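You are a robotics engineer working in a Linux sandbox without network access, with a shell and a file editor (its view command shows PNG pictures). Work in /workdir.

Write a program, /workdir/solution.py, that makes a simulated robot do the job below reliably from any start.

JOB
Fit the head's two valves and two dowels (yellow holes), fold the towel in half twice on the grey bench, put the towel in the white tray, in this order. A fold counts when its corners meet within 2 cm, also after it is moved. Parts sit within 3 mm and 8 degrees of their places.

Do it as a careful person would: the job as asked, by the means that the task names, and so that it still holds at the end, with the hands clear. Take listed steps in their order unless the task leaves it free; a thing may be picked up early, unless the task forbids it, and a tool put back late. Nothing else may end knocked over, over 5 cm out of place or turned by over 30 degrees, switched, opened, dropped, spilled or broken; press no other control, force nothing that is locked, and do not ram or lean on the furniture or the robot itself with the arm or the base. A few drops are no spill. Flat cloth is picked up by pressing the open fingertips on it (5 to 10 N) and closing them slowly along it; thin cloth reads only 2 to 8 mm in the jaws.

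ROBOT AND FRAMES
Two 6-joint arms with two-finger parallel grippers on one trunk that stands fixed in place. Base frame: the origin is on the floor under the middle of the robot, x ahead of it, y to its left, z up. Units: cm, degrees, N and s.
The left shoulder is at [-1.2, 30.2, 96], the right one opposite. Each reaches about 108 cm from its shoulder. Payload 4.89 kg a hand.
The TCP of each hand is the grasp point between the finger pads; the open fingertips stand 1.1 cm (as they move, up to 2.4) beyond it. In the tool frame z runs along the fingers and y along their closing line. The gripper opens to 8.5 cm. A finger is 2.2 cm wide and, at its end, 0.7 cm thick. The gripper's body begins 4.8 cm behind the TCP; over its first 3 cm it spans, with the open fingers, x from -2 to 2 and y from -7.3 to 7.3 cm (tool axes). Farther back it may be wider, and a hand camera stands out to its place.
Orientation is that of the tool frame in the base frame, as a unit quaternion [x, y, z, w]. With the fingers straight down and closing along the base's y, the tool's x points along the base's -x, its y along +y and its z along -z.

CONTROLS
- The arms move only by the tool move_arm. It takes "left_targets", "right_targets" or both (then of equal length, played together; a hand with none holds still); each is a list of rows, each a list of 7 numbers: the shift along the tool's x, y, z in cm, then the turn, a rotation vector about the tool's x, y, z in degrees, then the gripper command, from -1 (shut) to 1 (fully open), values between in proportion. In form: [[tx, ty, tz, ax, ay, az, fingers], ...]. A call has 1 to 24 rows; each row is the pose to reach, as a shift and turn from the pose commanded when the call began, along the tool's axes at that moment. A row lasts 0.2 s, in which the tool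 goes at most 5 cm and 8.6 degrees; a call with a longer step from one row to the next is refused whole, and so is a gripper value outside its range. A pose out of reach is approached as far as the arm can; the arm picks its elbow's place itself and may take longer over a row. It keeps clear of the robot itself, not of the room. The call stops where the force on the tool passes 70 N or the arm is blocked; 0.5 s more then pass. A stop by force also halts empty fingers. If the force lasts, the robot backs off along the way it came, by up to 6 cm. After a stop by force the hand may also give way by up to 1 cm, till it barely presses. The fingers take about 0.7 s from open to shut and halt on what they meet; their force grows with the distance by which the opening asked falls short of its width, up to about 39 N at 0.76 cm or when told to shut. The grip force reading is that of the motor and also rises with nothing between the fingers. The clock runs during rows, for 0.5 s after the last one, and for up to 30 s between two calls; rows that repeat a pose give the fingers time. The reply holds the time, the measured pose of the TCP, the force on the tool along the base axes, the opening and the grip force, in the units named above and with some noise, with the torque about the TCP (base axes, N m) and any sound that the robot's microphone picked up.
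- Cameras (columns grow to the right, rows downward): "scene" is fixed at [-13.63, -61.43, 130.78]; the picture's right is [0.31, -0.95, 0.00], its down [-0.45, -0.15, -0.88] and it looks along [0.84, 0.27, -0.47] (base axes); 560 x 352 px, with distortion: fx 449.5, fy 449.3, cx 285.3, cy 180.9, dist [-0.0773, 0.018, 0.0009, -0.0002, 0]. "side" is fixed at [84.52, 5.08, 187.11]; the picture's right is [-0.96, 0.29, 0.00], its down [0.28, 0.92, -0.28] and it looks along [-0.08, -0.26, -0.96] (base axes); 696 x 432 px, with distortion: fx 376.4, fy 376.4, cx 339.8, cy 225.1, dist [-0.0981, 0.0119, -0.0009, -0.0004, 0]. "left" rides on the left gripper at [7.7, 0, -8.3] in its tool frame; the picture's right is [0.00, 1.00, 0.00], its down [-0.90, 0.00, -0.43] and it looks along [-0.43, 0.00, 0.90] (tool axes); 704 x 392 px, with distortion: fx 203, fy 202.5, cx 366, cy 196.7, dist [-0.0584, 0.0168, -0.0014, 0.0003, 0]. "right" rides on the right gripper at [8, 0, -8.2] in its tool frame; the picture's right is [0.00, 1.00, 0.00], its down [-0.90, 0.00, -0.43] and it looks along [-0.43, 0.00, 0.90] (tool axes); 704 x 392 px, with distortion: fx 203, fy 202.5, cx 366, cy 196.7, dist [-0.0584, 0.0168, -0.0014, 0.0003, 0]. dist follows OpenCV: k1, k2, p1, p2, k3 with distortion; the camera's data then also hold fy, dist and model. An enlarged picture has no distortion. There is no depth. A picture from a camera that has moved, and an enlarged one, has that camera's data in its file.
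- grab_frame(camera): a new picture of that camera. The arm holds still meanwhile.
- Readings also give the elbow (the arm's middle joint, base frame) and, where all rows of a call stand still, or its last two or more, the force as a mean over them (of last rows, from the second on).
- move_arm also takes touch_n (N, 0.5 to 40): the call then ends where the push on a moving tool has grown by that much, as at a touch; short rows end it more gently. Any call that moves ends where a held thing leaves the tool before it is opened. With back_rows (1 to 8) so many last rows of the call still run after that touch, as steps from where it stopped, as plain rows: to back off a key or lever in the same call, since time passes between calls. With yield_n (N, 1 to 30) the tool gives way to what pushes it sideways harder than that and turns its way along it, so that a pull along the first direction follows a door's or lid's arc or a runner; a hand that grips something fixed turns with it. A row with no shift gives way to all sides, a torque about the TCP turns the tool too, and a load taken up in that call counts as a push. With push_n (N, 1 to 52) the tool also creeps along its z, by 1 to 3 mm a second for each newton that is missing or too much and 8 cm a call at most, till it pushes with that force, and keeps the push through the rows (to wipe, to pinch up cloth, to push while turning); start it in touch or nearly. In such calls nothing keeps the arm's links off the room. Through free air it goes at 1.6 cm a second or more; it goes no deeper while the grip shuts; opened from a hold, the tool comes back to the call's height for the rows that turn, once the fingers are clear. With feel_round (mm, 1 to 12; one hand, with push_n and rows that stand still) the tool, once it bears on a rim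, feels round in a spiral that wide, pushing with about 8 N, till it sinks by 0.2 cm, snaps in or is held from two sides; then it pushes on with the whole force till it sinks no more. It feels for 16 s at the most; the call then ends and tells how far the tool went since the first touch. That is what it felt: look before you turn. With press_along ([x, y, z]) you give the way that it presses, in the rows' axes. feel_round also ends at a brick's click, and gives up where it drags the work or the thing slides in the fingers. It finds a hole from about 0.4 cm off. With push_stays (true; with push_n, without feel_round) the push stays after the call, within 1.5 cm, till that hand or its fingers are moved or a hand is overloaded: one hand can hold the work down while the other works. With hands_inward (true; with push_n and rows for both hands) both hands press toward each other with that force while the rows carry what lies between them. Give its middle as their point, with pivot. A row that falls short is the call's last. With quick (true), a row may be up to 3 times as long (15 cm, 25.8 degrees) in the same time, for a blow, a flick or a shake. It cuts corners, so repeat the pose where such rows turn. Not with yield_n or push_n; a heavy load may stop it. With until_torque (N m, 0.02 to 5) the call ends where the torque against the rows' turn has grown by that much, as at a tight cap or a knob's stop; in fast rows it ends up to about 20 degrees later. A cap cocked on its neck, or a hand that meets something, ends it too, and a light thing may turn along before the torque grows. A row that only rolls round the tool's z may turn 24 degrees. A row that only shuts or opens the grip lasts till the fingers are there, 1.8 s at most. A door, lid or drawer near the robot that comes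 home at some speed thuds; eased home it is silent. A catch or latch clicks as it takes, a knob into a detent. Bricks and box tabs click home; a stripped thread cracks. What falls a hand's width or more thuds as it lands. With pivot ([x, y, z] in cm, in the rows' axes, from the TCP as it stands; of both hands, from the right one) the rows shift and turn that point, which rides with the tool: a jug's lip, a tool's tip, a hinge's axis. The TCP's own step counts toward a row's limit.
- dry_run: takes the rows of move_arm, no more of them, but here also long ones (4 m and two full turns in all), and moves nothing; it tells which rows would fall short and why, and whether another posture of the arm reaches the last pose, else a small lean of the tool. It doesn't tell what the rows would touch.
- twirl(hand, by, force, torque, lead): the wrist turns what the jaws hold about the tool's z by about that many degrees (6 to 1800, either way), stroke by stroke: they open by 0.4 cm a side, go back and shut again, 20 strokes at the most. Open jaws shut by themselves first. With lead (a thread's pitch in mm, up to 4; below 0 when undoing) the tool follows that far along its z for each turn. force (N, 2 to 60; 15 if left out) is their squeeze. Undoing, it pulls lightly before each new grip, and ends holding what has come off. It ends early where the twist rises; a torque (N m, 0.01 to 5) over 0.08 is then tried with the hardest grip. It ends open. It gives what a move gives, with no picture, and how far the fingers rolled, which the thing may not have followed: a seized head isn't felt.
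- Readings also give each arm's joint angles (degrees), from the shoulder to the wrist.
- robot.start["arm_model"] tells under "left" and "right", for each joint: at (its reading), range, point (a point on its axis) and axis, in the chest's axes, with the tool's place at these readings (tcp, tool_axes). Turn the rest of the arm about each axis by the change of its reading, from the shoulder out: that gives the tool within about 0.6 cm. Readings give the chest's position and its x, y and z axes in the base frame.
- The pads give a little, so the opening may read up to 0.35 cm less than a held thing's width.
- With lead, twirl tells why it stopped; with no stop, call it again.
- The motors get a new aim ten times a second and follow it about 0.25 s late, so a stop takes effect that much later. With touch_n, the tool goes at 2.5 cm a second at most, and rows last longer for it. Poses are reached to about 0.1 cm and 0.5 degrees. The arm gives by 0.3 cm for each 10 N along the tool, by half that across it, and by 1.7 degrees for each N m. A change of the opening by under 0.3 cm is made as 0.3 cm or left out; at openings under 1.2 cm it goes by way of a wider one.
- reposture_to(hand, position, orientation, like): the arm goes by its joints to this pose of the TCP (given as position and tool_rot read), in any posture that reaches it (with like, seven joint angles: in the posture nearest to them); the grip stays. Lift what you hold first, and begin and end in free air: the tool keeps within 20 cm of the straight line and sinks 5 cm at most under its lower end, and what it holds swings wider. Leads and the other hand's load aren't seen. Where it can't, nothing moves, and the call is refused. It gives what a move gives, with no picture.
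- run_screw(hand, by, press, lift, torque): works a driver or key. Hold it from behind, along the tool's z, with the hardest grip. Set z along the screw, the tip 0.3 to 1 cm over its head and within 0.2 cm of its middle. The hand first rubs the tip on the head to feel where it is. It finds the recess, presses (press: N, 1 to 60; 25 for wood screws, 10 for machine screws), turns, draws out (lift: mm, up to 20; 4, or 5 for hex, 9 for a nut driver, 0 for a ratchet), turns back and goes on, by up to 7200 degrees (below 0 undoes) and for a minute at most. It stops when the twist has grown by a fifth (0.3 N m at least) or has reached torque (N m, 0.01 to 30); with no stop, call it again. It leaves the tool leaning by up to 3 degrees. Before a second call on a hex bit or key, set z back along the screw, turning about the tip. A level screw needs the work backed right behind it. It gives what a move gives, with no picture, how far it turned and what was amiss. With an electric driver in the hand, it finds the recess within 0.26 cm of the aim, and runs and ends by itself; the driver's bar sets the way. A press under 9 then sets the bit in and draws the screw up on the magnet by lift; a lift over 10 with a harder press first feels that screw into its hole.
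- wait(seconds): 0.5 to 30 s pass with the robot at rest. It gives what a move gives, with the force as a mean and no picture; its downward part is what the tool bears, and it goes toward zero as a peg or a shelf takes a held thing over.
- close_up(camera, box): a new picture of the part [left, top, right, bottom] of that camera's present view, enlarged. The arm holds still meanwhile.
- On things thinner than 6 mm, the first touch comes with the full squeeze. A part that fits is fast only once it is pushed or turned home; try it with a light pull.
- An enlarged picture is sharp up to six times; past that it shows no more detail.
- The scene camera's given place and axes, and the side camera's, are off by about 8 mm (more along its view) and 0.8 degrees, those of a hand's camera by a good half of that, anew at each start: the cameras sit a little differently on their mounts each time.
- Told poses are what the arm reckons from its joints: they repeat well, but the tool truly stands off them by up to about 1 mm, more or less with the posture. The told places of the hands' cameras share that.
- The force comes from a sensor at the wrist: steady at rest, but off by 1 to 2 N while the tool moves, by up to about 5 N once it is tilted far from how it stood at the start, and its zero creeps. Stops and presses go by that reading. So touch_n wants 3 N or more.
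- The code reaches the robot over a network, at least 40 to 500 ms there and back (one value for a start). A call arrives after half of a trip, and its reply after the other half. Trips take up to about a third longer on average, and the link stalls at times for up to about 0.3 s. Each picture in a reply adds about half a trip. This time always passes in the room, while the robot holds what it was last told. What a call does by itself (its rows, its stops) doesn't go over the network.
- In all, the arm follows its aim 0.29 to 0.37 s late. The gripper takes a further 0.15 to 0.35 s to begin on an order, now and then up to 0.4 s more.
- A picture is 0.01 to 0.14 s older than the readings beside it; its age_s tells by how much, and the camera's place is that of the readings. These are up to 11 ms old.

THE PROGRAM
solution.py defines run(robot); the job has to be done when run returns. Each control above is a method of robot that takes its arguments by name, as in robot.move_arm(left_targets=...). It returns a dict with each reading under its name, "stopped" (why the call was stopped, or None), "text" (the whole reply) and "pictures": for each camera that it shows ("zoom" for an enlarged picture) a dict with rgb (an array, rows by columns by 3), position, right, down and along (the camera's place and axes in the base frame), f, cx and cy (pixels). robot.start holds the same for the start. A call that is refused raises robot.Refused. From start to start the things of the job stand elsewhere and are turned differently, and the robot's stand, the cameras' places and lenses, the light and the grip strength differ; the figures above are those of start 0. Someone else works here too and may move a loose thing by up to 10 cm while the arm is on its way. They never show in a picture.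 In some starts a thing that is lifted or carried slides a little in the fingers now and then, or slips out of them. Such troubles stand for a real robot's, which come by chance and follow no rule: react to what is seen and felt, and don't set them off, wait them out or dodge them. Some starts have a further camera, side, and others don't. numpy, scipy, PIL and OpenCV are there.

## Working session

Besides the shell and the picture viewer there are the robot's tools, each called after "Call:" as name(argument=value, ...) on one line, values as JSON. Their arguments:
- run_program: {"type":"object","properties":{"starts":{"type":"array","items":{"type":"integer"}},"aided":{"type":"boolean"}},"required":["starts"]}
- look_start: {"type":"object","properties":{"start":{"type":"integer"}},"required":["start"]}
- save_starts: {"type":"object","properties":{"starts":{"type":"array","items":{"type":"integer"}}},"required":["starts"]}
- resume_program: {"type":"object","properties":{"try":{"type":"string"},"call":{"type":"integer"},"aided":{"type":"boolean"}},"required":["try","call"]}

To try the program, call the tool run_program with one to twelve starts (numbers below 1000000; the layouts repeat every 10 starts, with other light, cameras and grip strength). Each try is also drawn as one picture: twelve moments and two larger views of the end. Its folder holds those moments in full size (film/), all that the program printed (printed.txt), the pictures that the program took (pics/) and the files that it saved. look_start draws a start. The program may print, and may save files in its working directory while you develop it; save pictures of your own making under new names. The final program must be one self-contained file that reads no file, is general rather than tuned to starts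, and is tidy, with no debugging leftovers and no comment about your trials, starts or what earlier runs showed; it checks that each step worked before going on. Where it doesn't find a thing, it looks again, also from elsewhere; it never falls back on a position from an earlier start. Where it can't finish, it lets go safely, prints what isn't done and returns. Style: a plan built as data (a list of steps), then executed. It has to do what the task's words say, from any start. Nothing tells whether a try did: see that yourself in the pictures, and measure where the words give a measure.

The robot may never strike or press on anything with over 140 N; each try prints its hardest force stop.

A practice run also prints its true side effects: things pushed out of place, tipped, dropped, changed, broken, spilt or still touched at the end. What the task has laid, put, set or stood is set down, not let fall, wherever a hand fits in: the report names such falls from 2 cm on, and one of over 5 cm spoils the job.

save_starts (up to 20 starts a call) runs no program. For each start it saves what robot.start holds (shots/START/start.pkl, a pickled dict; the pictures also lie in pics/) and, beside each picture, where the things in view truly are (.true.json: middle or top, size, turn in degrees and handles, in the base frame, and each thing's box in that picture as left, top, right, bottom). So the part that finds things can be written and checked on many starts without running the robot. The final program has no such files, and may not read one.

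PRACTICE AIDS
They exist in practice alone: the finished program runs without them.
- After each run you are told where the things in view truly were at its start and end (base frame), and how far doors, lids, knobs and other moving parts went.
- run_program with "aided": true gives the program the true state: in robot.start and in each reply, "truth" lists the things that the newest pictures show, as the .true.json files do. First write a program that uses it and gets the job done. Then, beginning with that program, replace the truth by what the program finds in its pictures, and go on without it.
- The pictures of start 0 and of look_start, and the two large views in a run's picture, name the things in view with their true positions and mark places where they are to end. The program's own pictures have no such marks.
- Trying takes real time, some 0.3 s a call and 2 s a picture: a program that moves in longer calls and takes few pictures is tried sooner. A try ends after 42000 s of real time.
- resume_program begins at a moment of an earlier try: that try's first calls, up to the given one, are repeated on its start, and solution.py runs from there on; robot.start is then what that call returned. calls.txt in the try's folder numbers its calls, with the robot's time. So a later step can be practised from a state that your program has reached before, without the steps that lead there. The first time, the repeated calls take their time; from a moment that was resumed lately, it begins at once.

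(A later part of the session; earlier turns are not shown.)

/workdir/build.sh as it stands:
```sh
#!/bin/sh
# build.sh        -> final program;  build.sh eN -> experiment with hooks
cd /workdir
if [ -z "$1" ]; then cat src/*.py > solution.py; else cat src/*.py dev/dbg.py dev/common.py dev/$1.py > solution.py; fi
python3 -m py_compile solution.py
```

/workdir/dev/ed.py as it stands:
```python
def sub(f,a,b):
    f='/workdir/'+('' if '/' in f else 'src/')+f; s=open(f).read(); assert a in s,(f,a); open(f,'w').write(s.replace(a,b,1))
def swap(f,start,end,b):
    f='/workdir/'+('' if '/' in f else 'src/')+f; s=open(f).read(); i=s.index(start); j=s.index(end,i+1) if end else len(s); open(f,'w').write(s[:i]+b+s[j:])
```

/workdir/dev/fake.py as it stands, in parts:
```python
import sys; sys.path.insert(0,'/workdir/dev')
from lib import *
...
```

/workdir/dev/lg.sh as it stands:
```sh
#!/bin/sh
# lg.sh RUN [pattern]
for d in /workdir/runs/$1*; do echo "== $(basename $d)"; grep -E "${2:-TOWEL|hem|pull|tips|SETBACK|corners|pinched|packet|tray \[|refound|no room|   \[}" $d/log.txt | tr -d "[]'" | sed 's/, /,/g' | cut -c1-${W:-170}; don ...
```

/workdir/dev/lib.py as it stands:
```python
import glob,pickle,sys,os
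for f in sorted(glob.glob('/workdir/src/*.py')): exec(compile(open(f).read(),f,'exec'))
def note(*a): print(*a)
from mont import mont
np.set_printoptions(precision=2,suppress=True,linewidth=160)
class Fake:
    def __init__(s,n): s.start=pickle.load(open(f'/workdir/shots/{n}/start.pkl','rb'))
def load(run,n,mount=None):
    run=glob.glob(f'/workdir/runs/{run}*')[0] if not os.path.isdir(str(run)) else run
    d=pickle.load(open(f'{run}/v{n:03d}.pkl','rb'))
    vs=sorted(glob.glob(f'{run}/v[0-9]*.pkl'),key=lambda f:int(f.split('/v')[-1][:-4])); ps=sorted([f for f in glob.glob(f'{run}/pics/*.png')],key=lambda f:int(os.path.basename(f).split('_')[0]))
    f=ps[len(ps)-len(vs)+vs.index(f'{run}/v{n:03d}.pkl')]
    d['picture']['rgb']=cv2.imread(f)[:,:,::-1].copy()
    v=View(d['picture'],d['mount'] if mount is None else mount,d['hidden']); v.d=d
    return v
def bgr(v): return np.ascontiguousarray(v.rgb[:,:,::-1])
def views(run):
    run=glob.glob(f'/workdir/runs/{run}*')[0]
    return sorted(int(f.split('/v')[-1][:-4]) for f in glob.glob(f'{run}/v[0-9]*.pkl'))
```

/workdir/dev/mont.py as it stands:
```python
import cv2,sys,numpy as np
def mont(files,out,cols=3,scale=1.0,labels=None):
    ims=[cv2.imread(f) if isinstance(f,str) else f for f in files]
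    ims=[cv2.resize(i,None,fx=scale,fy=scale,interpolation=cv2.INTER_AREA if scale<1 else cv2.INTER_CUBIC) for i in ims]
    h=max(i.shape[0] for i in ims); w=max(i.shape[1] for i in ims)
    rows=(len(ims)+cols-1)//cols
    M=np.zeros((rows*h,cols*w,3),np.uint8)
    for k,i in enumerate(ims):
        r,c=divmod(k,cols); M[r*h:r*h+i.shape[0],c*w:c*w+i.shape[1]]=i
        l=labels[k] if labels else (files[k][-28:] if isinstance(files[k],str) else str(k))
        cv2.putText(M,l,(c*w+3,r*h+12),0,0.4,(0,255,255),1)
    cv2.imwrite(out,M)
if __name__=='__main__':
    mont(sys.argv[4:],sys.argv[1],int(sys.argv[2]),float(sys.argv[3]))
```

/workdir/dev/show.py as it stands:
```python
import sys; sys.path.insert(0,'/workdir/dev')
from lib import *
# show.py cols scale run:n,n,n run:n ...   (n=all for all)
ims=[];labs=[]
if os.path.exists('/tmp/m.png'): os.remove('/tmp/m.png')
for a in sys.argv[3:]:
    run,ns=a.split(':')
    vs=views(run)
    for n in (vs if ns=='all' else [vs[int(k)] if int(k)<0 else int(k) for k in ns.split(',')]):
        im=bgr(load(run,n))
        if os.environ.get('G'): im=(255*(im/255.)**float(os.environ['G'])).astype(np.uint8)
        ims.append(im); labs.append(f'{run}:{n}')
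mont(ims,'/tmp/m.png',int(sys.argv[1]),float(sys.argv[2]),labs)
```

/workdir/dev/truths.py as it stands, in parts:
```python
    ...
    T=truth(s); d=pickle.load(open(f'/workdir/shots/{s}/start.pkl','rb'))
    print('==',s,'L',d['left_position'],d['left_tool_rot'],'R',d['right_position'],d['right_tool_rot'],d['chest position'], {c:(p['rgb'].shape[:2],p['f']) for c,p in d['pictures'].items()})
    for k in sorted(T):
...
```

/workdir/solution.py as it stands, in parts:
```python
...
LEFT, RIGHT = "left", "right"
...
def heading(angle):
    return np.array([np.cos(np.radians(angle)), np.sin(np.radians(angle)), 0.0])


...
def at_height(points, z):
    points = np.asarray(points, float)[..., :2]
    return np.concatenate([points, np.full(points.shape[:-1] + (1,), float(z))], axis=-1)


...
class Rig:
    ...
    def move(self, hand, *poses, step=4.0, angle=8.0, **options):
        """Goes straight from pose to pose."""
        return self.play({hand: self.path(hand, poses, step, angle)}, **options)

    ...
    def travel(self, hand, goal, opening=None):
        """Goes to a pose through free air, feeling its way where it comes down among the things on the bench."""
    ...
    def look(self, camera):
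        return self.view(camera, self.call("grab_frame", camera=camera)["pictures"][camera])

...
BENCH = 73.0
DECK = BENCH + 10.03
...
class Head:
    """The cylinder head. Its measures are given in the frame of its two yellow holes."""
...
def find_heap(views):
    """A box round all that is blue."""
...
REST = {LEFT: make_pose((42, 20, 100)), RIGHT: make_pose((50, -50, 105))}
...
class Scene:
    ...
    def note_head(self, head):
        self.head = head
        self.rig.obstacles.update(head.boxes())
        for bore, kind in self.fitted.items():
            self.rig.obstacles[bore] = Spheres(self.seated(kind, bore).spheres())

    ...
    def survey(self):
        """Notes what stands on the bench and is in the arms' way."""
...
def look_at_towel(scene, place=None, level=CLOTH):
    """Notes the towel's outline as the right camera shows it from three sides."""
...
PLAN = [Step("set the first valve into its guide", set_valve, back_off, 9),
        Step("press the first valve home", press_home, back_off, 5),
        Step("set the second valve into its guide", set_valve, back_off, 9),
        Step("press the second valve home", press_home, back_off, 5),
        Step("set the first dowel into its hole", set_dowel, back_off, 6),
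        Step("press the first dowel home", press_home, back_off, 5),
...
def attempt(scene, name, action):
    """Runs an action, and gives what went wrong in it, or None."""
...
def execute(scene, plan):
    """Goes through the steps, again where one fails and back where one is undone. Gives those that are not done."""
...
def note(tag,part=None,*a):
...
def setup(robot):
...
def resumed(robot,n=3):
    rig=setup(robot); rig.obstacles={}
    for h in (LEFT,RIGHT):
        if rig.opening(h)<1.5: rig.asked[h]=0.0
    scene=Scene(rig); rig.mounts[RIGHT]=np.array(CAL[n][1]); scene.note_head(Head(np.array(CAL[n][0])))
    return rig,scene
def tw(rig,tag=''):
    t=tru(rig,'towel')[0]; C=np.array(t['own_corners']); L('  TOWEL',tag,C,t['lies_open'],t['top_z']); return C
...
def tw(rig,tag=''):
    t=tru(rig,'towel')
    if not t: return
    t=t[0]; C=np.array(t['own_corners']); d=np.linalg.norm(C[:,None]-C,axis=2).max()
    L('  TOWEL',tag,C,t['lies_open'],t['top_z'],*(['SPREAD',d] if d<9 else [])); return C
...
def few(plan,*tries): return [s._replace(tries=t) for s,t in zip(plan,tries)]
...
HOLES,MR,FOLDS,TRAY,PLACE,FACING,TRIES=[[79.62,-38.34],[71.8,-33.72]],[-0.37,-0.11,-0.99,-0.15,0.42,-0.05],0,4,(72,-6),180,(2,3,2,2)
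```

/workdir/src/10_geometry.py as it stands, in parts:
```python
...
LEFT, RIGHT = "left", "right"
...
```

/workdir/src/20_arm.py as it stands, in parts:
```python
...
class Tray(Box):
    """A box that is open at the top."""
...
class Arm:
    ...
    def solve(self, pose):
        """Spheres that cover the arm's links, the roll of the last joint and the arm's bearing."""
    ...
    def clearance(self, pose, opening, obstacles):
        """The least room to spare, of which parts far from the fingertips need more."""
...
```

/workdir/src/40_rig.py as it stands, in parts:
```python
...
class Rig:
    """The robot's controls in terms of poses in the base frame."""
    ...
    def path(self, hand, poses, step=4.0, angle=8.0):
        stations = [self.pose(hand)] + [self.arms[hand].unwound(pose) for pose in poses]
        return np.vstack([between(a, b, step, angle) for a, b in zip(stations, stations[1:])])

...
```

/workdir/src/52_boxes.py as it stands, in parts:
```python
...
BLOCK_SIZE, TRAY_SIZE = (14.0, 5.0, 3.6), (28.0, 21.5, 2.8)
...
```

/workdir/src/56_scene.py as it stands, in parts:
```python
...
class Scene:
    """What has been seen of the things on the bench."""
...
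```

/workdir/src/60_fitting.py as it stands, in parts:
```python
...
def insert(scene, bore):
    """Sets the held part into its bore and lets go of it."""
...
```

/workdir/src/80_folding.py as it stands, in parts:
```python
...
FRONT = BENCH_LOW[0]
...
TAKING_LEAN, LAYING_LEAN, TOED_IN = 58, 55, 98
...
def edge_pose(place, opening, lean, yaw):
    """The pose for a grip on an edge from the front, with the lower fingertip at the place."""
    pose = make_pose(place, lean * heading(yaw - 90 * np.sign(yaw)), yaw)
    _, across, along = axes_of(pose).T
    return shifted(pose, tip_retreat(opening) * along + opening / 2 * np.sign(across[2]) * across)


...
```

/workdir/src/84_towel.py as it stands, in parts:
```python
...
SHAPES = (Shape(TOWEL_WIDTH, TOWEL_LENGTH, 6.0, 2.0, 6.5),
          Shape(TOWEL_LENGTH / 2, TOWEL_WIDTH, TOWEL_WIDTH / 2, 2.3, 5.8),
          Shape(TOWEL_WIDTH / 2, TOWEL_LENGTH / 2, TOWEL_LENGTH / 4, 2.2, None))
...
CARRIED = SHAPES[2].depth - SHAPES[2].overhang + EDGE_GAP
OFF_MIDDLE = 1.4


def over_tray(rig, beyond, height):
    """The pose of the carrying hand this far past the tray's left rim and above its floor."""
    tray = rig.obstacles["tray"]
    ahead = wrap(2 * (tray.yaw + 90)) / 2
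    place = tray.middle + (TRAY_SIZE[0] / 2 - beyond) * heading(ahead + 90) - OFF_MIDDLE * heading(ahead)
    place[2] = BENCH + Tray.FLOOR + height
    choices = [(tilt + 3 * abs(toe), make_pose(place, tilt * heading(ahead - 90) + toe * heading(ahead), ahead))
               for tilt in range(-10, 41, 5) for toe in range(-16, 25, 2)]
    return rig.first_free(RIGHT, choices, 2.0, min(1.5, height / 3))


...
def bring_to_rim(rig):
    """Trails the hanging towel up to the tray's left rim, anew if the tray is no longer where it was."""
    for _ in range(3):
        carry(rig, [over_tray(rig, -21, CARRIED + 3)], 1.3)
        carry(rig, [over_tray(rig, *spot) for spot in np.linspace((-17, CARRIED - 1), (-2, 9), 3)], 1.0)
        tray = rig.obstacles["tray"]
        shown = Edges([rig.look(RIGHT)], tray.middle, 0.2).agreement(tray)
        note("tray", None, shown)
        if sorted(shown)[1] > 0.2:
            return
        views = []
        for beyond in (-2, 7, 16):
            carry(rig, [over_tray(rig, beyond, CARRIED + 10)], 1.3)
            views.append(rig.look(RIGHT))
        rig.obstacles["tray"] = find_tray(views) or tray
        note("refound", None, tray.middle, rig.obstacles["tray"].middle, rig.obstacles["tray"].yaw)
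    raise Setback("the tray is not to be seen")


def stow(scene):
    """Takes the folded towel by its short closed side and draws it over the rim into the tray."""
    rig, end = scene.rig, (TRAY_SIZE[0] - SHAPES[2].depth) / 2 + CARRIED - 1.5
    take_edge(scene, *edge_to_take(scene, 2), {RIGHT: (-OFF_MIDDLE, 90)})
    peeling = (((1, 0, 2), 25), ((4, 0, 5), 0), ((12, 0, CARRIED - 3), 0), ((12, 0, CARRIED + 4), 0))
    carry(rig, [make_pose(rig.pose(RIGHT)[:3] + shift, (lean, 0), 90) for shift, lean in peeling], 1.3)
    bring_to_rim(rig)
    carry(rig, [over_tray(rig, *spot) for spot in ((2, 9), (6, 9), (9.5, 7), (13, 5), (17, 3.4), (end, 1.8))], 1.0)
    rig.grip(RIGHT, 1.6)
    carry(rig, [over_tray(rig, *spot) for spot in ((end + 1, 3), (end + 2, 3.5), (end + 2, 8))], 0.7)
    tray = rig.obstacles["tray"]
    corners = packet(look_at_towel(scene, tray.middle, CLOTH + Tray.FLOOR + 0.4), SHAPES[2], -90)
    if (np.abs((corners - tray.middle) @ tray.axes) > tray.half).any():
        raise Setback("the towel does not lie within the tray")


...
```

```bash
cd /workdir && cat dev/fake.py; sed -n '1,3p;84,87p' runs/062_start44/calls.txt; ls shots | head -30; cat > /tmp/a.py <<'EOF'
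import sys; sys.path.insert(0,'/workdir/dev')
from lib import *
import lib
TRAYS={0: (96.5, -58.4, -89.0), 1: (96.6, -51.7, -88.0), 2: (95.7, -53.8, -90.0), 4: (96.7, -55.9, -91.0), 5: (95.9, -47.5, -90.0), 6: (94.6, -52.8, -91.0), 7: (97.1, -55.2, -90.0), 8: (96.8, -51.6, -92.0), 9: (96.1, -48.6, -89.0)}
rig=Rig(Fake(0)); scene=Scene(rig)
rig.state=dict(rig.state); rig.state['left_position']=[42,20,102.4]
for y in (-10.4,-7,-3):
  for yaw in (90,-90):
    print(y,yaw,[round(rig.clearance(RIGHT,edge_pose((FRONT-g,y,z),o,TAKING_LEAN,yaw),o),1) for g,z,o in ((4.5,70.5,7),(.45,70.5,7),(.45,73.1,0))], rig.arms[RIGHT].solve(edge_pose((FRONT-4.5,y,70.5),7,TAKING_LEAN,yaw))[1:])
end=(TRAY_SIZE[0] - SHAPES[2].depth) / 2 + CARRIED - 1.5
for n,t in TRAYS.items():
    rig.obstacles['tray']=Tray((t[0],t[1],74.4),TRAY_SIZE,t[2])
    for off in (1.4,0,-1.4):
        lib.OFF_MIDDLE=off
        print(n,off,[over_tray(rig,*s)[3:5].round().tolist() for s in ((-2,9),(9.5,7),(17,3.4),(end,1.8))])
EOF
python3 /tmp/a.py
```

```text
import sys; sys.path.insert(0,'/workdir/dev')
from lib import *
def note(*a): pass
def fake_scene(run,n,views_n):
    v=load(run,n)
    rig=Rig(Fake(0)); rig.state=dict(rig.state)
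    def setpose(h,p,o):
        ax=axes_of(p); rig.state[h+'_position']=p[:3]-TIP*ax[:,2]; rig.state[h+'_tool_rot']=Rotation.from_matrix(ax).as_quat(); rig.state[h+'_opening']=o
    for h in (LEFT,RIGHT): setpose(h,v.d['poses'][h],v.d['openings'][h])
    rig.setpose=setpose
    sc=Scene(rig); rig.mounts[RIGHT]=v.d['mount']
    line=[l for l in open(glob.glob(f'/workdir/runs/{run}*')[0]+'/log.txt') if 'calibrated' in l][0]
    x=eval(line[line.index('['):line.index(']')+1]); holes=at_height(np.reshape(x[:4],(2,2)),DECK)
    sc.views=[load(run,k) for k in views_n]
    sc.note_head(Head.seen_in([load(run,k,v.d['mount']) for k in (5,7,9)],holes))
    sc.look_round=lambda: sc.views
    sc.survey()
    return rig,sc,v
if __name__=='__main__':
    rig,sc,v=fake_scene('052_start26',39,(17,19,21,23,25,27))
    ly=sc.lying(SMALL_VALVE); sc.loose+=ly[:2]; sc.avoid_all_but(ly[0])
    p=ly[0]; sc.note_held(Part(p.kind,p.top+3.5*UP,p.axis))
    goal,pose=free_place(sc); print(goal.middle,goal.axis,pose)
    print(rig.pose(RIGHT)); print(np.array(rig.route(RIGHT,shifted(pose,HOVER*UP),0.52)))
    for k,o in rig.obstacles.items():
        if isinstance(o,Box): print(k,o.middle,o.half,o.yaw)
1 2.2 s move_arm
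2 4.1 s move_arm
3 4.4 s close_up
84 161.6 s close_up
85 163.8 s move_arm
86 164.1 s close_up
87 166.7 s move_arm
0
1
10
11
12
13
14
15
16
17
18
19
2
3
4
5
6
7
8
9
-10.4 90 [3.5, 0.4, 0.4] (np.float64(72.44057250386064), np.float64(30.843393025758306))
-10.4 -90 [3.5, 0.4, 0.4] (np.float64(-107.55942749613935), np.float64(30.843393025758306))
-7 90 [3.5, 0.4, 0.4] (np.float64(69.72726857565078), np.float64(34.87770128705834))
-7 -90 [3.5, 0.4, 0.4] (np.float64(-110.27273142434922), np.float64(34.87770128705834))
-3 90 [3.5, 0.4, 0.4] (np.float64(66.72118961313922), np.float64(39.072378841602976))
-3 -90 [3.5, 0.4, 0.4] (np.float64(-113.27881038686078), np.float64(39.072378841602976))
0 1.4 [[-0.0, 10.0], [-0.0, 5.0], [0.0, -10.0], [0.0, -15.0]]
0 0 [[-0.0, 10.0], [2.0, 5.0], [0.0, -15.0], [2.0, -15.0]]
0 -1.4 [[4.0, 10.0], [4.0, 0.0], [4.0, -10.0], [4.0, -20.0]]
1 1.4 [[-0.0, 10.0], [-0.0, 10.0], [-0.0, 5.0], [0.0, 0.0]]
1 0 [[-0.0, 10.0], [-0.0, 5.0], [2.0, 5.0], [2.0, 0.0]]
1 -1.4 [[2.0, 10.0], [4.0, 10.0], [4.0, 0.0], [4.0, -5.0]]
2 1.4 [[-0.0, 10.0], [-0.0, 10.0], [0.0, 0.0], [0.0, -5.0]]
2 0 [[-0.0, 10.0], [-0.0, 10.0], [0.0, 0.0], [0.0, -5.0]]
2 -1.4 [[2.0, 10.0], [2.0, 10.0], [2.0, -5.0], [2.0, -10.0]]
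4 1.4 [[0.0, 10.0], [0.0, 10.0], [-0.0, -5.0], [-0.0, -10.0]]
4 0 [[2.0, 10.0], [2.0, 10.0], [2.0, -5.0], [2.0, -10.0]]
4 -1.4 [[4.0, 10.0], [6.0, 10.0], [4.0, -10.0], [4.0, -15.0]]
5 1.4 [[-0.0, 10.0], [-0.0, 10.0], [-0.0, 10.0], [-0.0, 5.0]]
5 0 [[-0.0, 10.0], [-0.0, 10.0], [-0.0, 10.0], [-0.0, 5.0]]
5 -1.4 [[2.0, 10.0], [2.0, 10.0], [2.0, 10.0], [2.0, 0.0]]
6 1.4 [[0.0, 10.0], [0.0, 10.0], [0.0, 5.0], [-0.0, -5.0]]
6 0 [[0.0, 10.0], [0.0, 10.0], [0.0, 5.0], [-0.0, -5.0]]
6 -1.4 [[0.0, 10.0], [0.0, 10.0], [0.0, -0.0], [-0.0, -5.0]]
7 1.4 [[-0.0, 10.0], [-0.0, 10.0], [0.0, 0.0], [0.0, -10.0]]
7 0 [[2.0, 10.0], [2.0, 5.0], [2.0, -5.0], [2.0, -15.0]]
7 -1.4 [[4.0, 10.0], [6.0, 10.0], [4.0, -10.0], [6.0, -10.0]]
8 1.4 [[0.0, 10.0], [0.0, 10.0], [0.0, 5.0], [0.0, -0.0]]
8 0 [[2.0, 10.0], [2.0, 10.0], [2.0, 5.0], [2.0, -0.0]]
8 -1.4 [[4.0, 10.0], [4.0, 10.0], [4.0, 5.0], [4.0, -5.0]]
9 1.4 [[-0.0, 10.0], [-0.0, 10.0], [-0.0, 10.0], [-0.0, 5.0]]
9 0 [[-0.0, 10.0], [-0.0, 10.0], [-0.0, 5.0], [0.0, 0.0]]
9 -1.4 [[2.0, 10.0], [2.0, 10.0], [4.0, 10.0], [4.0, 5.0]]
```

```bash
cd /workdir && grep -n " 87[4-8]\.. s" runs/062_start44/calls.txt; cat > dev/p1.py <<'EOF'
from ed import *
sub('84_towel.py','heading(ahead + 90) - OFF_MIDDLE * heading(ahead)','heading(ahead + 90) + (OFF_MIDDLE - 1.0) * heading(ahead)')
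sub('84_towel.py','{RIGHT: (-OFF_MIDDLE, 90)}','{RIGHT: (-OFF_MIDDLE, -90)}')
sub('84_towel.py','(lean, 0), 90) for shift','(lean, 0), -90) for shift')
EOF
cp src/84_towel.py /tmp/84_flipped.py; python3 dev/p1.py; ./build.sh e41 && echo "HOLES,MR,FOLDS,TRAY,PLACE,FACING,TRIES=[[79.62,-38.34],[71.8,-33.72]],[-0.37,-0.11,-0.99,-0.15,0.42,-0.05],2,4,(70,-6),90,(0,0,0,1)" >> solution.py; for r in 053_start40 053_start41 055_start43 055_start45; do grep -E "calibrated|STEP put" runs/$r/log.txt; done
```

```text
403:403 876.5 s move_arm
404:404 876.7 s close_up
405:405 878.8 s move_arm
15 22s calibrated 12 [64.07, -35.76, 72.68, -38.66, 0.31, 0.25, 0.17, 0.21, -0.5, 0.4] [0.09, 0.27]
316 651s STEP put the towel in the tray
15 20s calibrated 12 [66.0, -42.3, 74.22, -46.16, 0.39, 0.33, -0.72, 0.17, -0.1, -0.41] [0.11, 0.31]
395 789s STEP put the towel in the tray
15 26s calibrated 12 [68.87, -42.51, 74.02, -35.03, -0.27, 0.13, -0.16, -0.01, 0.33, 0.09] [0.07, 0.25]
403 976s STEP put the towel in the tray
15 21s calibrated 12 [70.5, -51.32, 77.92, -46.09, -0.1, 0.69, 0.01, -0.28, 0.07, 0.45] [0.1, 0.25]
351 697s STEP put the towel in the tray
```

```bash
cd /workdir && cat > dev/e42.py <<'EOF'
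# resume with free hands, finding everything anew: append FOLDS,FACING,TRIES
def run(robot):
    rig=setup(robot); rig.obstacles={}; scene=Scene(rig)
    rig.travel(LEFT,REST[LEFT]); scene.survey()
    rig.obstacles.pop('towel')
    scene.folds,scene.facing,scene.spreads=FOLDS,FACING,0
    look_at_towel(scene,find_heap(scene.views).middle)
    plan=few(PLAN[8:],*TRIES); first=0 if FOLDS is None else FOLDS+1
    def skip(k):
        act=plan[k].action; n=[0]
        def f(scene):
            n[0]+=1
            if n[0]>1: act(scene)
        return plan[k]._replace(action=f,tries=plan[k].tries+1)
    execute(scene,[skip(k) if k<first else plan[k] for k in range(len(plan))])
EOF
cat > dev/res.sh <<'EOF'
#!/bin/sh
# res.sh FOLDS FACING TRIES   (resume with free hands)
cd /workdir; ./build.sh e42; echo "FOLDS,FACING,TRIES=$1,$2,($3,)" >> solution.py; tail -1 solution.py
EOF
dev/res.sh 2 90 0,0,0,1
```

```text
FOLDS,FACING,TRIES=2,90,(0,0,0,1,)
```

Call:
resume_program(try="062_start44", call=404, aided=true)

```text
start 44: the program ran to its end; ended at 1021 s after 69 calls; force stops 0; side effects: none; picture: runs/063_start44/film.png
truly, at the start (base frame, cm): scraped cylinder head middle [68.7, -32.7, 78.0], turned 25.0 degrees; big lapped valve middle [78.5, -69.7, 73.8], turned 129.0 degrees; small lapped valve middle [70.9, -66.8, 73.7], turned -114.0 degrees; dowel sleeve middle [66.5, -54.1, 77.6], turned -72.0 degrees; dowel sleeve middle [67.5, -57.3, 77.6], turned -72.0 degrees; towel middle [80.1, -4.1, 75.0], its own corners [[80.7, -8.8, 73.1], [91.7, -9.0, 76.1], [86.3, 2.3, 73.1], [65.4, 0.1, 73.1]], 32% lying open; grey bench top [83.4, -28.8, 73.0], turned -90.0 degrees; white tray top [96.7, -55.9, 73.4], turned -91.0 degrees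; valve block middle [71.6, -54.3, 75.2], turned -72.0 degrees
truly, at the end (base frame, cm): scraped cylinder head middle [74.8, -34.9, 78.0], turned 24.0 degrees; big lapped valve middle [75.4, -34.7, 77.8], turned 172.0 degrees; small lapped valve middle [76.4, -37.5, 77.7], turned -32.0 degrees; dowel sleeve middle [79.6, -38.4, 83.2], turned -7.0 degrees; dowel sleeve middle [71.8, -33.8, 83.2], turned 49.0 degrees; towel middle [96.3, -56.7, 73.9], its own corners [[103.1, -46.5, 73.5], [98.4, -47.3, 73.5], [104.4, -47.6, 73.6], [104.1, -47.1, 73.5]], 26% lying open; grey bench top [83.4, -28.8, 73.0], turned -90.0 degrees; white tray top [96.7, -55.9, 73.4], turned -91.0 degrees; white tray middle [96.7, -55.9, 74.4], turned -91.0 degrees; valve block middle [71.6, -54.3, 75.2], turned -72.0 degrees
```

```bash
cd /workdir && W=200 dev/lg.sh 063 'TOWEL|SETB|packet|STEP|taken|   \['
```

```text
== 063_start44
  TOWEL  63.1,-16.3,73.3,61.7,-15.0,73.1,62.1,-15.7,73.4,62.4,-16.1,73.3 0.26 75.0 SPREAD 1.92
35 937s STEP spread the towel
35 937s STEP fold the towel in half
35 937s STEP fold the towel in half again
35 937s STEP put the towel in the tray
35 937s packet 77.49,4.3,62.64,4.75,61.72,-16.24,76.57,-16.42 0.15,0.41,0.16,0.14 -0.49 0.17 0.0
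48 976s taken right,0.8,-0.6,9.9,0.36
  TOWEL taken 75.7,-12.5,73.4,74.4,-13.9,73.1,75.2,-13.4,73.4,75.6,-13.2,73.3 0.26 74.7 SPREAD 1.93
  TOWEL  103.1,-46.5,73.5,98.4,-47.3,73.5,104.4,-47.6,73.6,104.1,-47.1,73.5 0.26 76.2 SPREAD 6.01
67 1020s packet 88.74,-67.44,102.59,-67.05,103.97,-46.83,89.72,-46.48 -0.84,-0.34,-0.44,0.39 -0.53 0.27 0.0
```

```bash
cd /workdir && cat > dev/e43.py <<'EOF'
# resume at "taken" of the stow with stepwise truth: append HOLES,MR,TRAY
def carry(rig, poses, step):
    for p in poses:
        rig.move(RIGHT,p,step=step); rig.look(RIGHT); note('carry',None,p); tw(rig)
def take_edge(*a): pass
def edge_to_take(*a): return 0,0
def run(robot):
    rig,scene=resumed(robot,0)
    rig.mounts[RIGHT]=np.array(MR,float)
    scene.note_head(Head(at_height(HOLES,DECK)))
    rig.obstacles['tray']=Tray((*TRAYS[TRAY][:2],BENCH+1.4),TRAY_SIZE,TRAYS[TRAY][2])
    attempt(scene,'stow',stow)
EOF
./build.sh e43 && echo "HOLES,MR,TRAY=[[79.62,-38.34],[71.8,-33.72]],[-0.37,-0.11,-0.99,-0.15,0.42,-0.05],4" >> solution.py; grep -n " 97[5-7]\.. s" runs/063_start44/calls.txt
```

```text
454:454 976.2 s move_arm
455:455 976.4 s grab_frame
```

Call:
resume_program(try="063_start44", call=454, aided=true)

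```text
start 44: the program ran to its end; ended at 1036 s after 46 calls; force stops 0; side effects: none; picture: runs/064_start44/film.png
truly, at the start (base frame, cm): scraped cylinder head middle [68.7, -32.7, 78.0], turned 25.0 degrees; big lapped valve middle [78.5, -69.7, 73.8], turned 129.0 degrees; small lapped valve middle [70.9, -66.8, 73.7], turned -114.0 degrees; dowel sleeve middle [66.5, -54.1, 77.6], turned -72.0 degrees; dowel sleeve middle [67.5, -57.3, 77.6], turned -72.0 degrees; towel middle [80.1, -4.1, 75.0], its own corners [[80.7, -8.8, 73.1], [91.7, -9.0, 76.1], [86.3, 2.3, 73.1], [65.4, 0.1, 73.1]], 32% lying open; grey bench top [83.4, -28.8, 73.0], turned -90.0 degrees; white tray top [96.7, -55.9, 73.4], turned -91.0 degrees; valve block middle [71.6, -54.3, 75.2], turned -72.0 degrees
truly, at the end (base frame, cm): scraped cylinder head middle [74.8, -34.9, 78.0], turned 24.0 degrees; small lapped valve middle [76.4, -37.5, 77.7], turned -32.0 degrees; dowel sleeve middle [79.6, -38.4, 83.2], turned -7.0 degrees; dowel sleeve middle [71.8, -33.8, 83.2], turned 49.0 degrees; towel middle [96.4, -56.6, 73.9], its own corners [[103.0, -46.3, 73.5], [98.4, -47.2, 73.5], [104.5, -47.4, 73.6], [104.1, -46.9, 73.5]], 26% lying open; grey bench top [83.4, -28.8, 73.0], turned -90.0 degrees; white tray top [96.7, -55.9, 73.4], turned -91.0 degrees; white tray middle [96.7, -55.9, 74.4], turned -91.0 degrees; valve block middle [71.6, -54.3, 75.2], turned -72.0 degrees
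```

```bash
cd /workdir && W=200 dev/lg.sh 064 'TOWEL|SETB|packet|carry|   \[' | paste - - | cut -c1-200
```

```text
== 064_start44	2 979s carry 57.9,-7.36,75.46,25.0,0.0,-90.0
  TOWEL  75.4,-12.6,73.4,74.1,-13.9,73.1,74.8,-13.5,73.4,75.2,-13.3,73.3 0.25 77.0 SPREAD 1.86	4 981s carry 60.9,-7.36,78.46,0.0,0.0,-90.0
  TOWEL  75.4,-12.6,73.3,74.1,-14.0,73.1,74.9,-13.5,73.4,75.3,-13.3,73.3 0.21 80.7 SPREAD 1.92	6 984s carry 68.9,-7.36,89.31,0.0,0.0,-90.0
  TOWEL  75.1,-12.9,73.2,73.0,-13.8,73.1,74.0,-13.7,73.2,74.6,-13.5,73.1 0.1 91.3 SPREAD 2.29	8 987s carry 68.9,-7.36,96.31,0.0,0.0,-90.0
  TOWEL  71.5,-13.5,78.0,68.4,-13.1,78.0,70.0,-13.3,78.0,71.3,-13.4,77.9 0.05 98.4 SPREAD 3.13	11 994s carry 97.71,-20.91,95.25,12.17,9.79,-1.0
  TOWEL  106.3,-20.7,77.8,103.0,-23.7,77.2,106.2,-21.7,77.9,106.5,-21.2,77.7 0.06 97.8 SPREAD 4.5	13 996s carry 97.64,-24.91,91.25,8.17,9.86,-1.0
  TOWEL  103.8,-24.4,73.1,102.7,-27.3,73.1,104.5,-25.5,73.2,104.6,-25.0,73.2 0.07 93.4 SPREAD 3.1	15 1000s carry 97.51,-32.41,86.82,4.17,9.93,-1.0
  TOWEL  103.7,-24.0,73.1,103.4,-27.1,73.1,104.2,-26.1,73.1,104.4,-24.6,73.1 0.15 88.8 SPREAD 3.11	17 1002s carry 97.38,-39.91,82.4,2.17,9.96,-1.0
  TOWEL  104.1,-26.7,73.1,103.3,-32.1,73.1,104.5,-30.4,73.1,104.9,-27.5,73.1 0.19 84.4 SPREAD 5.46	20 1005s carry 97.31,-43.91,82.4,2.17,9.96,-1.0
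  TOWEL  103.4,-30.1,73.1,102.9,-35.5,73.1,104.1,-33.8,73.1,104.3,-30.8,73.1 0.2 84.4 SPREAD 5.42	22 1007s carry 97.24,-47.91,82.4,4.17,9.93,-1.0
  TOWEL  103.6,-33.0,73.1,103.4,-37.7,73.1,104.2,-36.6,73.1,104.5,-33.6,73.1 0.21 84.4 SPREAD 4.7	24 1009s carry 97.18,-51.41,80.4,4.17,9.93,-1.0
  TOWEL  104.1,-36.0,73.1,102.8,-39.8,73.1,105.0,-37.3,73.1,104.9,-36.8,73.1 0.22 82.3 SPREAD 4.02	26 1012s carry 97.12,-54.91,78.4,2.0,-0.03,-1.0
  TOWEL  104.1,-41.2,76.9,99.2,-41.4,76.6,105.4,-42.2,76.2,105.1,-41.8,76.4 0.21 80.6 SPREAD 6.26	28 1014s carry 97.05,-58.91,76.8,1.91,-5.03,-1.0
  TOWEL  103.5,-42.9,73.5,98.8,-43.4,73.5,104.9,-44.0,73.6,104.6,-43.5,73.5 0.23 78.8 SPREAD 6.13	30 1016s carry 96.98,-62.96,75.2,1.74,-15.03,-1.0
  TOWEL  103.0,-46.3,73.5,98.4,-47.2,73.5,104.5,-47.4,73.6,104.1,-46.9,73.5 0.23 77.4 SPREAD 6.1	33 1020s carry 96.96,-63.96,76.4,1.74,-15.03,-1.0
  TOWEL  103.0,-46.3,73.5,98.4,-47.2,73.5,104.5,-47.4,73.6,104.1,-46.9,73.5 0.24 77.9 SPREAD 6.1	35 1021s carry 96.94,-64.96,76.9,1.65,-20.03,-1.0
  TOWEL  103.0,-46.3,73.5,98.4,-47.2,73.5,104.5,-47.4,73.6,104.1,-46.9,73.5 0.26 76.3 SPREAD 6.1	37 1024s carry 96.94,-64.96,81.4,1.56,-25.03,-1.0
  TOWEL  103.0,-46.3,73.5,98.4,-47.2,73.5,104.5,-47.4,73.6,104.1,-46.9,73.5 0.26 76.3 SPREAD 6.1	  TOWEL  103.0,-46.3,73.5,98.4,-47.2,73.5,104.5,-47.4,73.6,104.1,-46.9,73.5 0.26 76.3 SPREAD 6.1
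44 1036s packet 88.85,-67.3,102.59,-67.07,103.89,-46.8,89.76,-46.38 -0.95,-0.29,-0.56,0.34 -0.48 0.38 0.0	
```

```bash
cd /workdir && ls runs/064_start44/film runs/064_start44/pics | head -50 | tr '\n' ' '; cat dev/crop.py; G=0.7 python3 dev/show.py 3 0.65 064_start44:11,15,17,22,24,26
```

```text
runs/064_start44/film: 00_876s.png 01_876s.png 02_923s.png 03_923s.png 04_923s.png 05_973s.png 06_973s.png 07_1026s.png 08_1026s.png 09_1026s.png 10_1036s.png 11_1036s.png  runs/064_start44/pics: 510_left.json 510_left.png 511_right.json 511_right.png 513_right.json 513_right.png 515_right.json 515_right.png 517_right.json 517_right.png 519_right.json 519_right.png 522_right.json 522_right.png 524_right.json 524_right.png 526_right.json 526_right.png 528_right.json 528_right.png 529_right.json 529_right.png 531_right.json 531_right.png 533_right.json 533_right.png 535_right.json 535_right.png 537_right.json 537_right.png 539_right.json 539_right.png 541_right.json 541_right.png 544_right.json import sys; sys.path.insert(0,'/workdir/dev')
from lib import *
# crop.py cols radius_cm run:n,n@x,y ...
ims=[];labs=[]
if os.path.exists('/tmp/m.png'): os.remove('/tmp/m.png')
for a in sys.argv[3:]:
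    a,p=a.split('@'); run,ns=a.split(':'); p=np.array([*map(float,p.split(',')),74.])[:3]
    for n in ns.split(','):
        v=load(run,int(n)); c=v.project(p); r=float(sys.argv[2])*v.focal[0]/length(p-v.place)
        d=v.project(p+[1,0,0])-c; M=cv2.getRotationMatrix2D((float(c[0]),float(c[1])),bearing(d)+90,170/r); M[:,2]+=170-c
        im=cv2.warpAffine(bgr(v),M,(340,340),flags=cv2.INTER_CUBIC)
        ims.append((255*(im/255.)**0.7).astype(np.uint8)); labs.append(f'{run}:{n}')
mont(ims,'/tmp/m.png',int(sys.argv[1]),1.0,labs)
```

View /tmp/m.png

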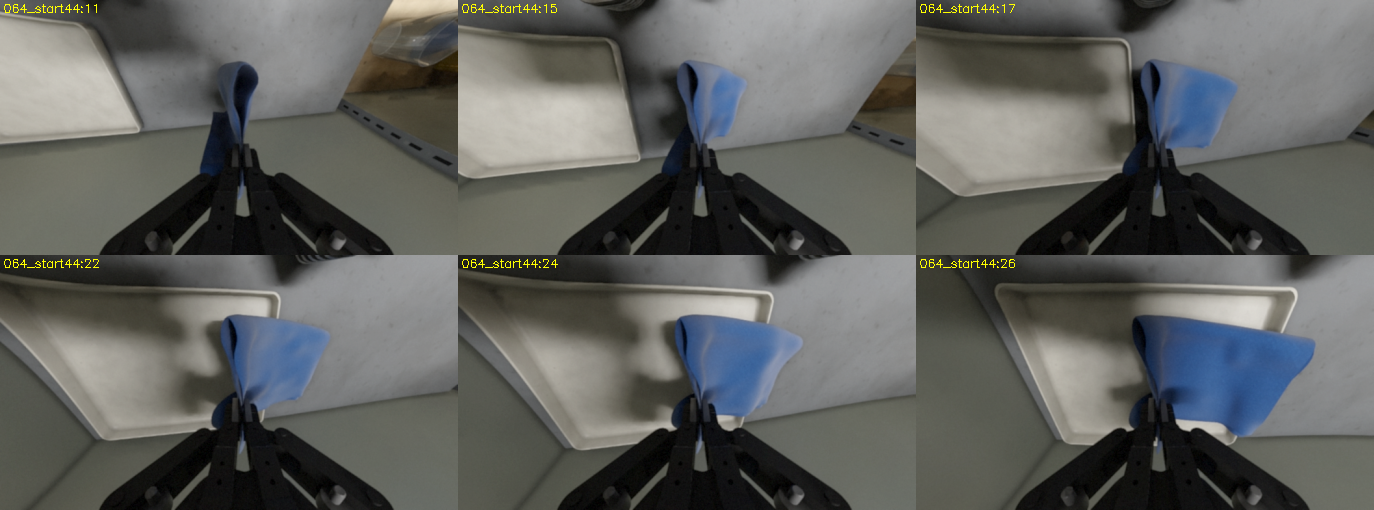

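```bash
cd /workdir && cat > dev/p1.py <<'EOF'
from ed import *
sub('84_towel.py','heading(ahead + 90) + (OFF_MIDDLE - 1.0) * heading(ahead)','heading(ahead + 90) - (0.9 - 0.3 * min(beyond, 0)) * heading(ahead)')
EOF
python3 dev/p1.py; ./build.sh e43 && echo "HOLES,MR,TRAY=[[79.62,-38.34],[71.8,-33.72]],[-0.37,-0.11,-0.99,-0.15,0.42,-0.05],4" >> solution.py
```

```text
(no output)
```

Call:
resume_program(try="063_start44", call=454, aided=true)

```text
start 44: the program ran to its end; ended at 1035 s after 45 calls; force stops 0; side effects: none; picture: runs/065_start44/film.png
truly, at the start (base frame, cm): scraped cylinder head middle [68.7, -32.7, 78.0], turned 25.0 degrees; big lapped valve middle [78.5, -69.7, 73.8], turned 129.0 degrees; small lapped valve middle [70.9, -66.8, 73.7], turned -114.0 degrees; dowel sleeve middle [66.5, -54.1, 77.6], turned -72.0 degrees; dowel sleeve middle [67.5, -57.3, 77.6], turned -72.0 degrees; towel middle [80.1, -4.1, 75.0], its own corners [[80.7, -8.8, 73.1], [91.7, -9.0, 76.1], [86.3, 2.3, 73.1], [65.4, 0.1, 73.1]], 32% lying open; grey bench top [83.4, -28.8, 73.0], turned -90.0 degrees; white tray top [96.7, -55.9, 73.4], turned -91.0 degrees; valve block middle [71.6, -54.3, 75.2], turned -72.0 degrees
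truly, at the end (base frame, cm): scraped cylinder head middle [74.8, -34.9, 78.0], turned 24.0 degrees; small lapped valve middle [76.4, -37.5, 77.7], turned -32.0 degrees; dowel sleeve middle [79.6, -38.4, 83.2], turned -7.0 degrees; dowel sleeve middle [71.8, -33.8, 83.2], turned 49.0 degrees; towel middle [94.6, -56.4, 73.9], its own corners [[101.2, -46.1, 73.6], [96.3, -46.8, 73.5], [102.3, -46.9, 73.5], [102.1, -46.5, 73.6]], 25% lying open; grey bench top [83.4, -28.8, 73.0], turned -90.0 degrees; white tray top [96.7, -55.9, 73.4], turned -91.0 degrees; white tray middle [96.7, -55.9, 74.4], turned -91.0 degrees; valve block middle [71.6, -54.3, 75.2], turned -72.0 degrees
```

```bash
cd /workdir && W=200 dev/lg.sh 065 'TOWEL|SETB|packet|carry|   \[' | tail -n +2 | paste - - | cut -c1-200
```

```text
2 979s carry 57.9,-7.36,75.46,25.0,0.0,-90.0	  TOWEL  75.4,-12.6,73.4,74.1,-13.9,73.1,74.8,-13.5,73.4,75.2,-13.3,73.3 0.25 77.0 SPREAD 1.86
4 981s carry 60.9,-7.36,78.46,0.0,0.0,-90.0	  TOWEL  75.4,-12.6,73.3,74.1,-14.0,73.1,74.9,-13.5,73.4,75.3,-13.3,73.3 0.2 80.7 SPREAD 1.92
6 985s carry 68.9,-7.36,89.31,0.0,0.0,-90.0	  TOWEL  75.1,-12.9,73.2,72.9,-13.8,73.1,73.9,-13.8,73.2,74.5,-13.5,73.1 0.09 91.4 SPREAD 2.38
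8 987s carry 68.9,-7.36,96.31,0.0,0.0,-90.0	  TOWEL  71.4,-13.6,77.9,68.3,-13.2,78.0,69.8,-13.5,78.0,71.0,-13.6,77.9 0.05 98.4 SPREAD 3.13
10 992s carry 90.11,-20.78,95.25,0.17,10.0,-1.0	  TOWEL  96.1,-18.0,76.8,94.9,-21.5,76.6,96.2,-19.1,76.9,96.3,-18.3,76.7 0.06 97.2 SPREAD 3.71
12 995s carry 91.24,-24.8,91.25,0.17,10.0,-1.0	  TOWEL  96.8,-22.7,73.1,95.1,-26.8,73.1,96.5,-25.5,73.1,97.1,-23.1,73.1 0.06 93.3 SPREAD 4.44
14 998s carry 93.36,-32.34,86.82,0.17,10.0,-1.0	  TOWEL  96.5,-20.6,73.1,96.6,-26.6,73.1,97.2,-25.9,73.1,97.2,-21.1,73.1 0.15 88.8 SPREAD 6.0
16 1001s carry 95.48,-39.88,82.4,0.17,10.0,-1.0	  TOWEL  98.1,-25.4,73.1,98.6,-30.8,73.1,99.4,-28.7,73.1,98.9,-25.7,73.1 0.19 84.4 SPREAD 5.42
19 1004s carry 96.01,-43.89,82.4,0.17,10.0,-1.0	  TOWEL  99.6,-29.3,73.1,99.7,-34.7,73.1,100.7,-32.7,73.1,100.4,-29.6,73.1 0.19 84.4 SPREAD 5.4
21 1006s carry 95.94,-47.89,82.4,0.17,10.0,-1.0	  TOWEL  101.3,-32.9,73.1,101.2,-37.4,73.1,102.1,-35.6,73.1,102.0,-33.2,73.1 0.21 84.4 SPREAD 4.5
23 1008s carry 95.88,-51.38,80.4,0.09,5.0,-1.0	  TOWEL  102.1,-36.3,73.3,101.5,-40.2,73.7,102.8,-37.3,73.2,102.7,-36.6,73.4 0.22 82.5 SPREAD 3.97
25 1010s carry 95.82,-54.88,78.4,0.09,5.0,-1.0	  TOWEL  102.6,-40.5,76.3,97.4,-40.7,75.2,103.4,-41.1,75.9,103.2,-40.9,76.2 0.21 80.4 SPREAD 6.05
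27 1013s carry 95.75,-58.88,76.8,-0.09,-5.0,-1.0	  TOWEL  101.9,-42.8,73.6,96.9,-43.3,73.5,102.9,-43.7,73.5,102.7,-43.3,73.6 0.23 78.8 SPREAD 6.01
29 1015s carry 95.68,-62.93,75.2,-0.17,-10.0,-1.0	  TOWEL  101.2,-46.1,73.6,96.3,-46.8,73.5,102.3,-46.9,73.5,102.1,-46.5,73.6 0.23 77.7 SPREAD 6.0
32 1018s carry 95.66,-63.93,76.4,-0.26,-15.0,-1.0	  TOWEL  101.2,-46.1,73.6,96.3,-46.8,73.5,102.3,-46.9,73.5,102.1,-46.5,73.5 0.24 77.2 SPREAD 6.0
34 1020s carry 95.64,-64.93,76.9,-0.26,-15.0,-1.0	  TOWEL  101.2,-46.1,73.6,96.3,-46.8,73.5,102.3,-46.9,73.5,102.1,-46.5,73.6 0.25 76.2 SPREAD 6.0
36 1023s carry 95.64,-64.93,81.4,-0.35,-20.0,-1.0	  TOWEL  101.2,-46.1,73.6,96.3,-46.8,73.5,102.3,-46.9,73.5,102.1,-46.5,73.6 0.25 76.2 SPREAD 6.0
  TOWEL  101.2,-46.1,73.6,96.3,-46.8,73.5,102.3,-46.9,73.5,102.1,-46.5,73.6 0.25 76.2 SPREAD 6.0	43 1034s packet 87.16,-67.16,101.27,-66.61,101.83,-46.44,87.63,-46.24 -0.59,-0.42,-0.5,0.33 -0.4 0.26 0
```

```bash
cd /workdir && cat > dev/p1.py <<'EOF'
from ed import *
sub('84_towel.py','''        carry(rig, [over_tray(rig, -21, CARRIED + 3)], 1.3)
        carry(rig, [over_tray(rig, *spot) for spot in np.linspace((-17, CARRIED - 1), (-2, 9), 3)], 1.0)
''','''        carry(rig, [over_tray(rig, -28, CARRIED + 3)], 1.3)
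        carry(rig, [over_tray(rig, beyond, CARRIED - down) for beyond, down in TRAILING], 1.0)
''')
sub('84_towel.py','''OFF_MIDDLE = 1.4
''','''OFF_MIDDLE = 1.4
TRAILING = ((-26, 1.2), (-16, 1.8), (-11, 3.3), (-6.5, 6.0), (-2, 9.85))
''')
sub('84_towel.py','0.3 * min(beyond, 0)','0.25 * min(beyond, 0)')
EOF
python3 dev/p1.py; ./build.sh e43 && echo "HOLES,MR,TRAY=[[79.62,-38.34],[71.8,-33.72]],[-0.37,-0.11,-0.99,-0.15,0.42,-0.05],4" >> solution.py
```

```text
(no output)
```

Call:
resume_program(try="063_start44", call=454, aided=true)

```text
start 44: the program ran to its end; ended at 1038 s after 49 calls; force stops 0; side effects: none; picture: runs/066_start44/film.png
truly, at the start (base frame, cm): scraped cylinder head middle [68.7, -32.7, 78.0], turned 25.0 degrees; big lapped valve middle [78.5, -69.7, 73.8], turned 129.0 degrees; small lapped valve middle [70.9, -66.8, 73.7], turned -114.0 degrees; dowel sleeve middle [66.5, -54.1, 77.6], turned -72.0 degrees; dowel sleeve middle [67.5, -57.3, 77.6], turned -72.0 degrees; towel middle [80.1, -4.1, 75.0], its own corners [[80.7, -8.8, 73.1], [91.7, -9.0, 76.1], [86.3, 2.3, 73.1], [65.4, 0.1, 73.1]], 32% lying open; grey bench top [83.4, -28.8, 73.0], turned -90.0 degrees; white tray top [96.7, -55.9, 73.4], turned -91.0 degrees; valve block middle [71.6, -54.3, 75.2], turned -72.0 degrees
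truly, at the end (base frame, cm): scraped cylinder head middle [74.8, -34.9, 78.0], turned 24.0 degrees; small lapped valve middle [76.4, -37.5, 77.7], turned -32.0 degrees; dowel sleeve middle [79.6, -38.4, 83.2], turned -7.0 degrees; dowel sleeve middle [71.8, -33.8, 83.2], turned 49.0 degrees; towel middle [94.7, -56.4, 73.8], its own corners [[100.9, -45.8, 73.8], [101.9, -46.9, 73.5], [102.2, -46.9, 73.9], [101.6, -46.2, 73.7]], 27% lying open; grey bench top [83.4, -28.8, 73.0], turned -90.0 degrees; white tray top [96.7, -55.9, 73.4], turned -91.0 degrees; white tray middle [96.7, -55.9, 74.4], turned -91.0 degrees; valve block middle [71.6, -54.3, 75.2], turned -72.0 degrees
```

```bash
cd /workdir && W=200 dev/lg.sh 066 'TOWEL|SETB|packet|carry|   \[' | tail -n +10 | paste - - | cut -c1-200
```

```text
10 991s carry 89.53,-13.77,95.25,0.17,10.0,-1.0	  TOWEL  95.5,-11.2,76.8,94.2,-14.9,76.7,95.6,-12.2,76.9,95.6,-11.4,76.7 0.05 97.3 SPREAD 3.92
12 994s carry 90.0,-15.78,91.05,0.17,10.0,-1.0	  TOWEL  95.7,-12.7,73.1,94.3,-17.0,73.1,95.6,-15.5,73.1,96.0,-12.9,73.2 0.07 93.0 SPREAD 4.52
14 997s carry 92.32,-25.82,90.45,0.17,10.0,-1.0	  TOWEL  97.9,-20.8,73.1,98.7,-24.1,73.1,98.9,-22.8,73.1,98.5,-21.7,73.1 0.09 92.4 SPREAD 3.4
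16 1000s carry 93.49,-30.84,88.95,0.17,10.0,-1.0	  TOWEL  98.9,-23.5,73.1,100.0,-26.3,73.1,100.1,-25.1,73.2,99.5,-24.2,73.1 0.12 90.9 SPREAD 3.01
18 1002s carry 94.53,-35.36,86.25,0.17,10.0,-1.0	  TOWEL  99.2,-24.5,73.1,100.6,-27.1,73.1,100.5,-25.9,73.4,99.9,-25.1,73.2 0.15 88.3 SPREAD 2.95
20 1004s carry 95.58,-39.88,82.4,0.17,10.0,-1.0	  TOWEL  99.3,-25.5,73.1,100.9,-27.7,73.1,100.7,-26.6,73.4,100.1,-25.9,73.2 0.19 84.5 SPREAD 2.72
23 1007s carry 96.01,-43.89,82.4,0.17,10.0,-1.0	  TOWEL  100.7,-29.7,73.1,102.0,-31.9,73.1,102.0,-30.8,73.4,101.4,-30.1,73.2 0.19 84.4 SPREAD 2.56
25 1009s carry 95.94,-47.89,82.4,0.17,10.0,-1.0	  TOWEL  101.6,-32.7,73.2,102.8,-34.9,73.1,102.8,-33.9,73.4,102.3,-33.1,73.2 0.21 84.3 SPREAD 2.51
27 1011s carry 95.88,-51.38,80.4,0.09,5.0,-1.0	  TOWEL  102.0,-36.1,73.1,102.8,-37.8,73.1,103.1,-37.4,73.2,102.6,-36.6,73.1 0.21 82.5 SPREAD 1.88
29 1013s carry 95.82,-54.88,78.4,0.09,5.0,-1.0	  TOWEL  102.1,-40.9,77.4,102.8,-41.8,76.5,103.2,-42.0,76.8,102.7,-41.3,77.2 0.2 80.4 SPREAD 1.67
31 1016s carry 95.75,-58.88,76.8,-0.09,-5.0,-1.0	  TOWEL  101.7,-42.6,73.8,102.5,-43.8,73.5,102.9,-43.7,73.9,102.3,-43.0,73.7 0.22 78.9 SPREAD 1.63
33 1018s carry 95.68,-62.93,75.2,-0.17,-10.0,-1.0	  TOWEL  100.9,-45.8,73.8,101.9,-46.9,73.5,102.2,-46.9,73.9,101.6,-46.2,73.8 0.23 77.5 SPREAD 1.71
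36 1022s carry 95.66,-63.93,76.4,-0.26,-15.0,-1.0	  TOWEL  100.9,-45.8,73.8,101.9,-46.9,73.5,102.2,-46.9,73.9,101.6,-46.2,73.7 0.27 75.1 SPREAD 1.71
38 1023s carry 95.64,-64.93,76.9,-0.26,-15.0,-1.0	  TOWEL  100.9,-45.8,73.8,101.9,-46.9,73.5,102.2,-46.9,73.9,101.6,-46.2,73.7 0.27 75.1 SPREAD 1.71
40 1026s carry 95.64,-64.93,81.4,-0.35,-20.0,-1.0	  TOWEL  100.9,-45.8,73.8,101.9,-46.9,73.5,102.2,-46.9,73.9,101.6,-46.2,73.7 0.27 75.1 SPREAD 1.71
  TOWEL  100.9,-45.8,73.8,101.9,-46.9,73.5,102.2,-46.9,73.9,101.6,-46.2,73.7 0.27 75.1 SPREAD 1.71	47 1038s packet 87.3,-66.99,101.32,-67.35,101.86,-46.21,87.3,-46.43 -0.68,0.54,-0.14,-0.04 -0.53 0.31
```

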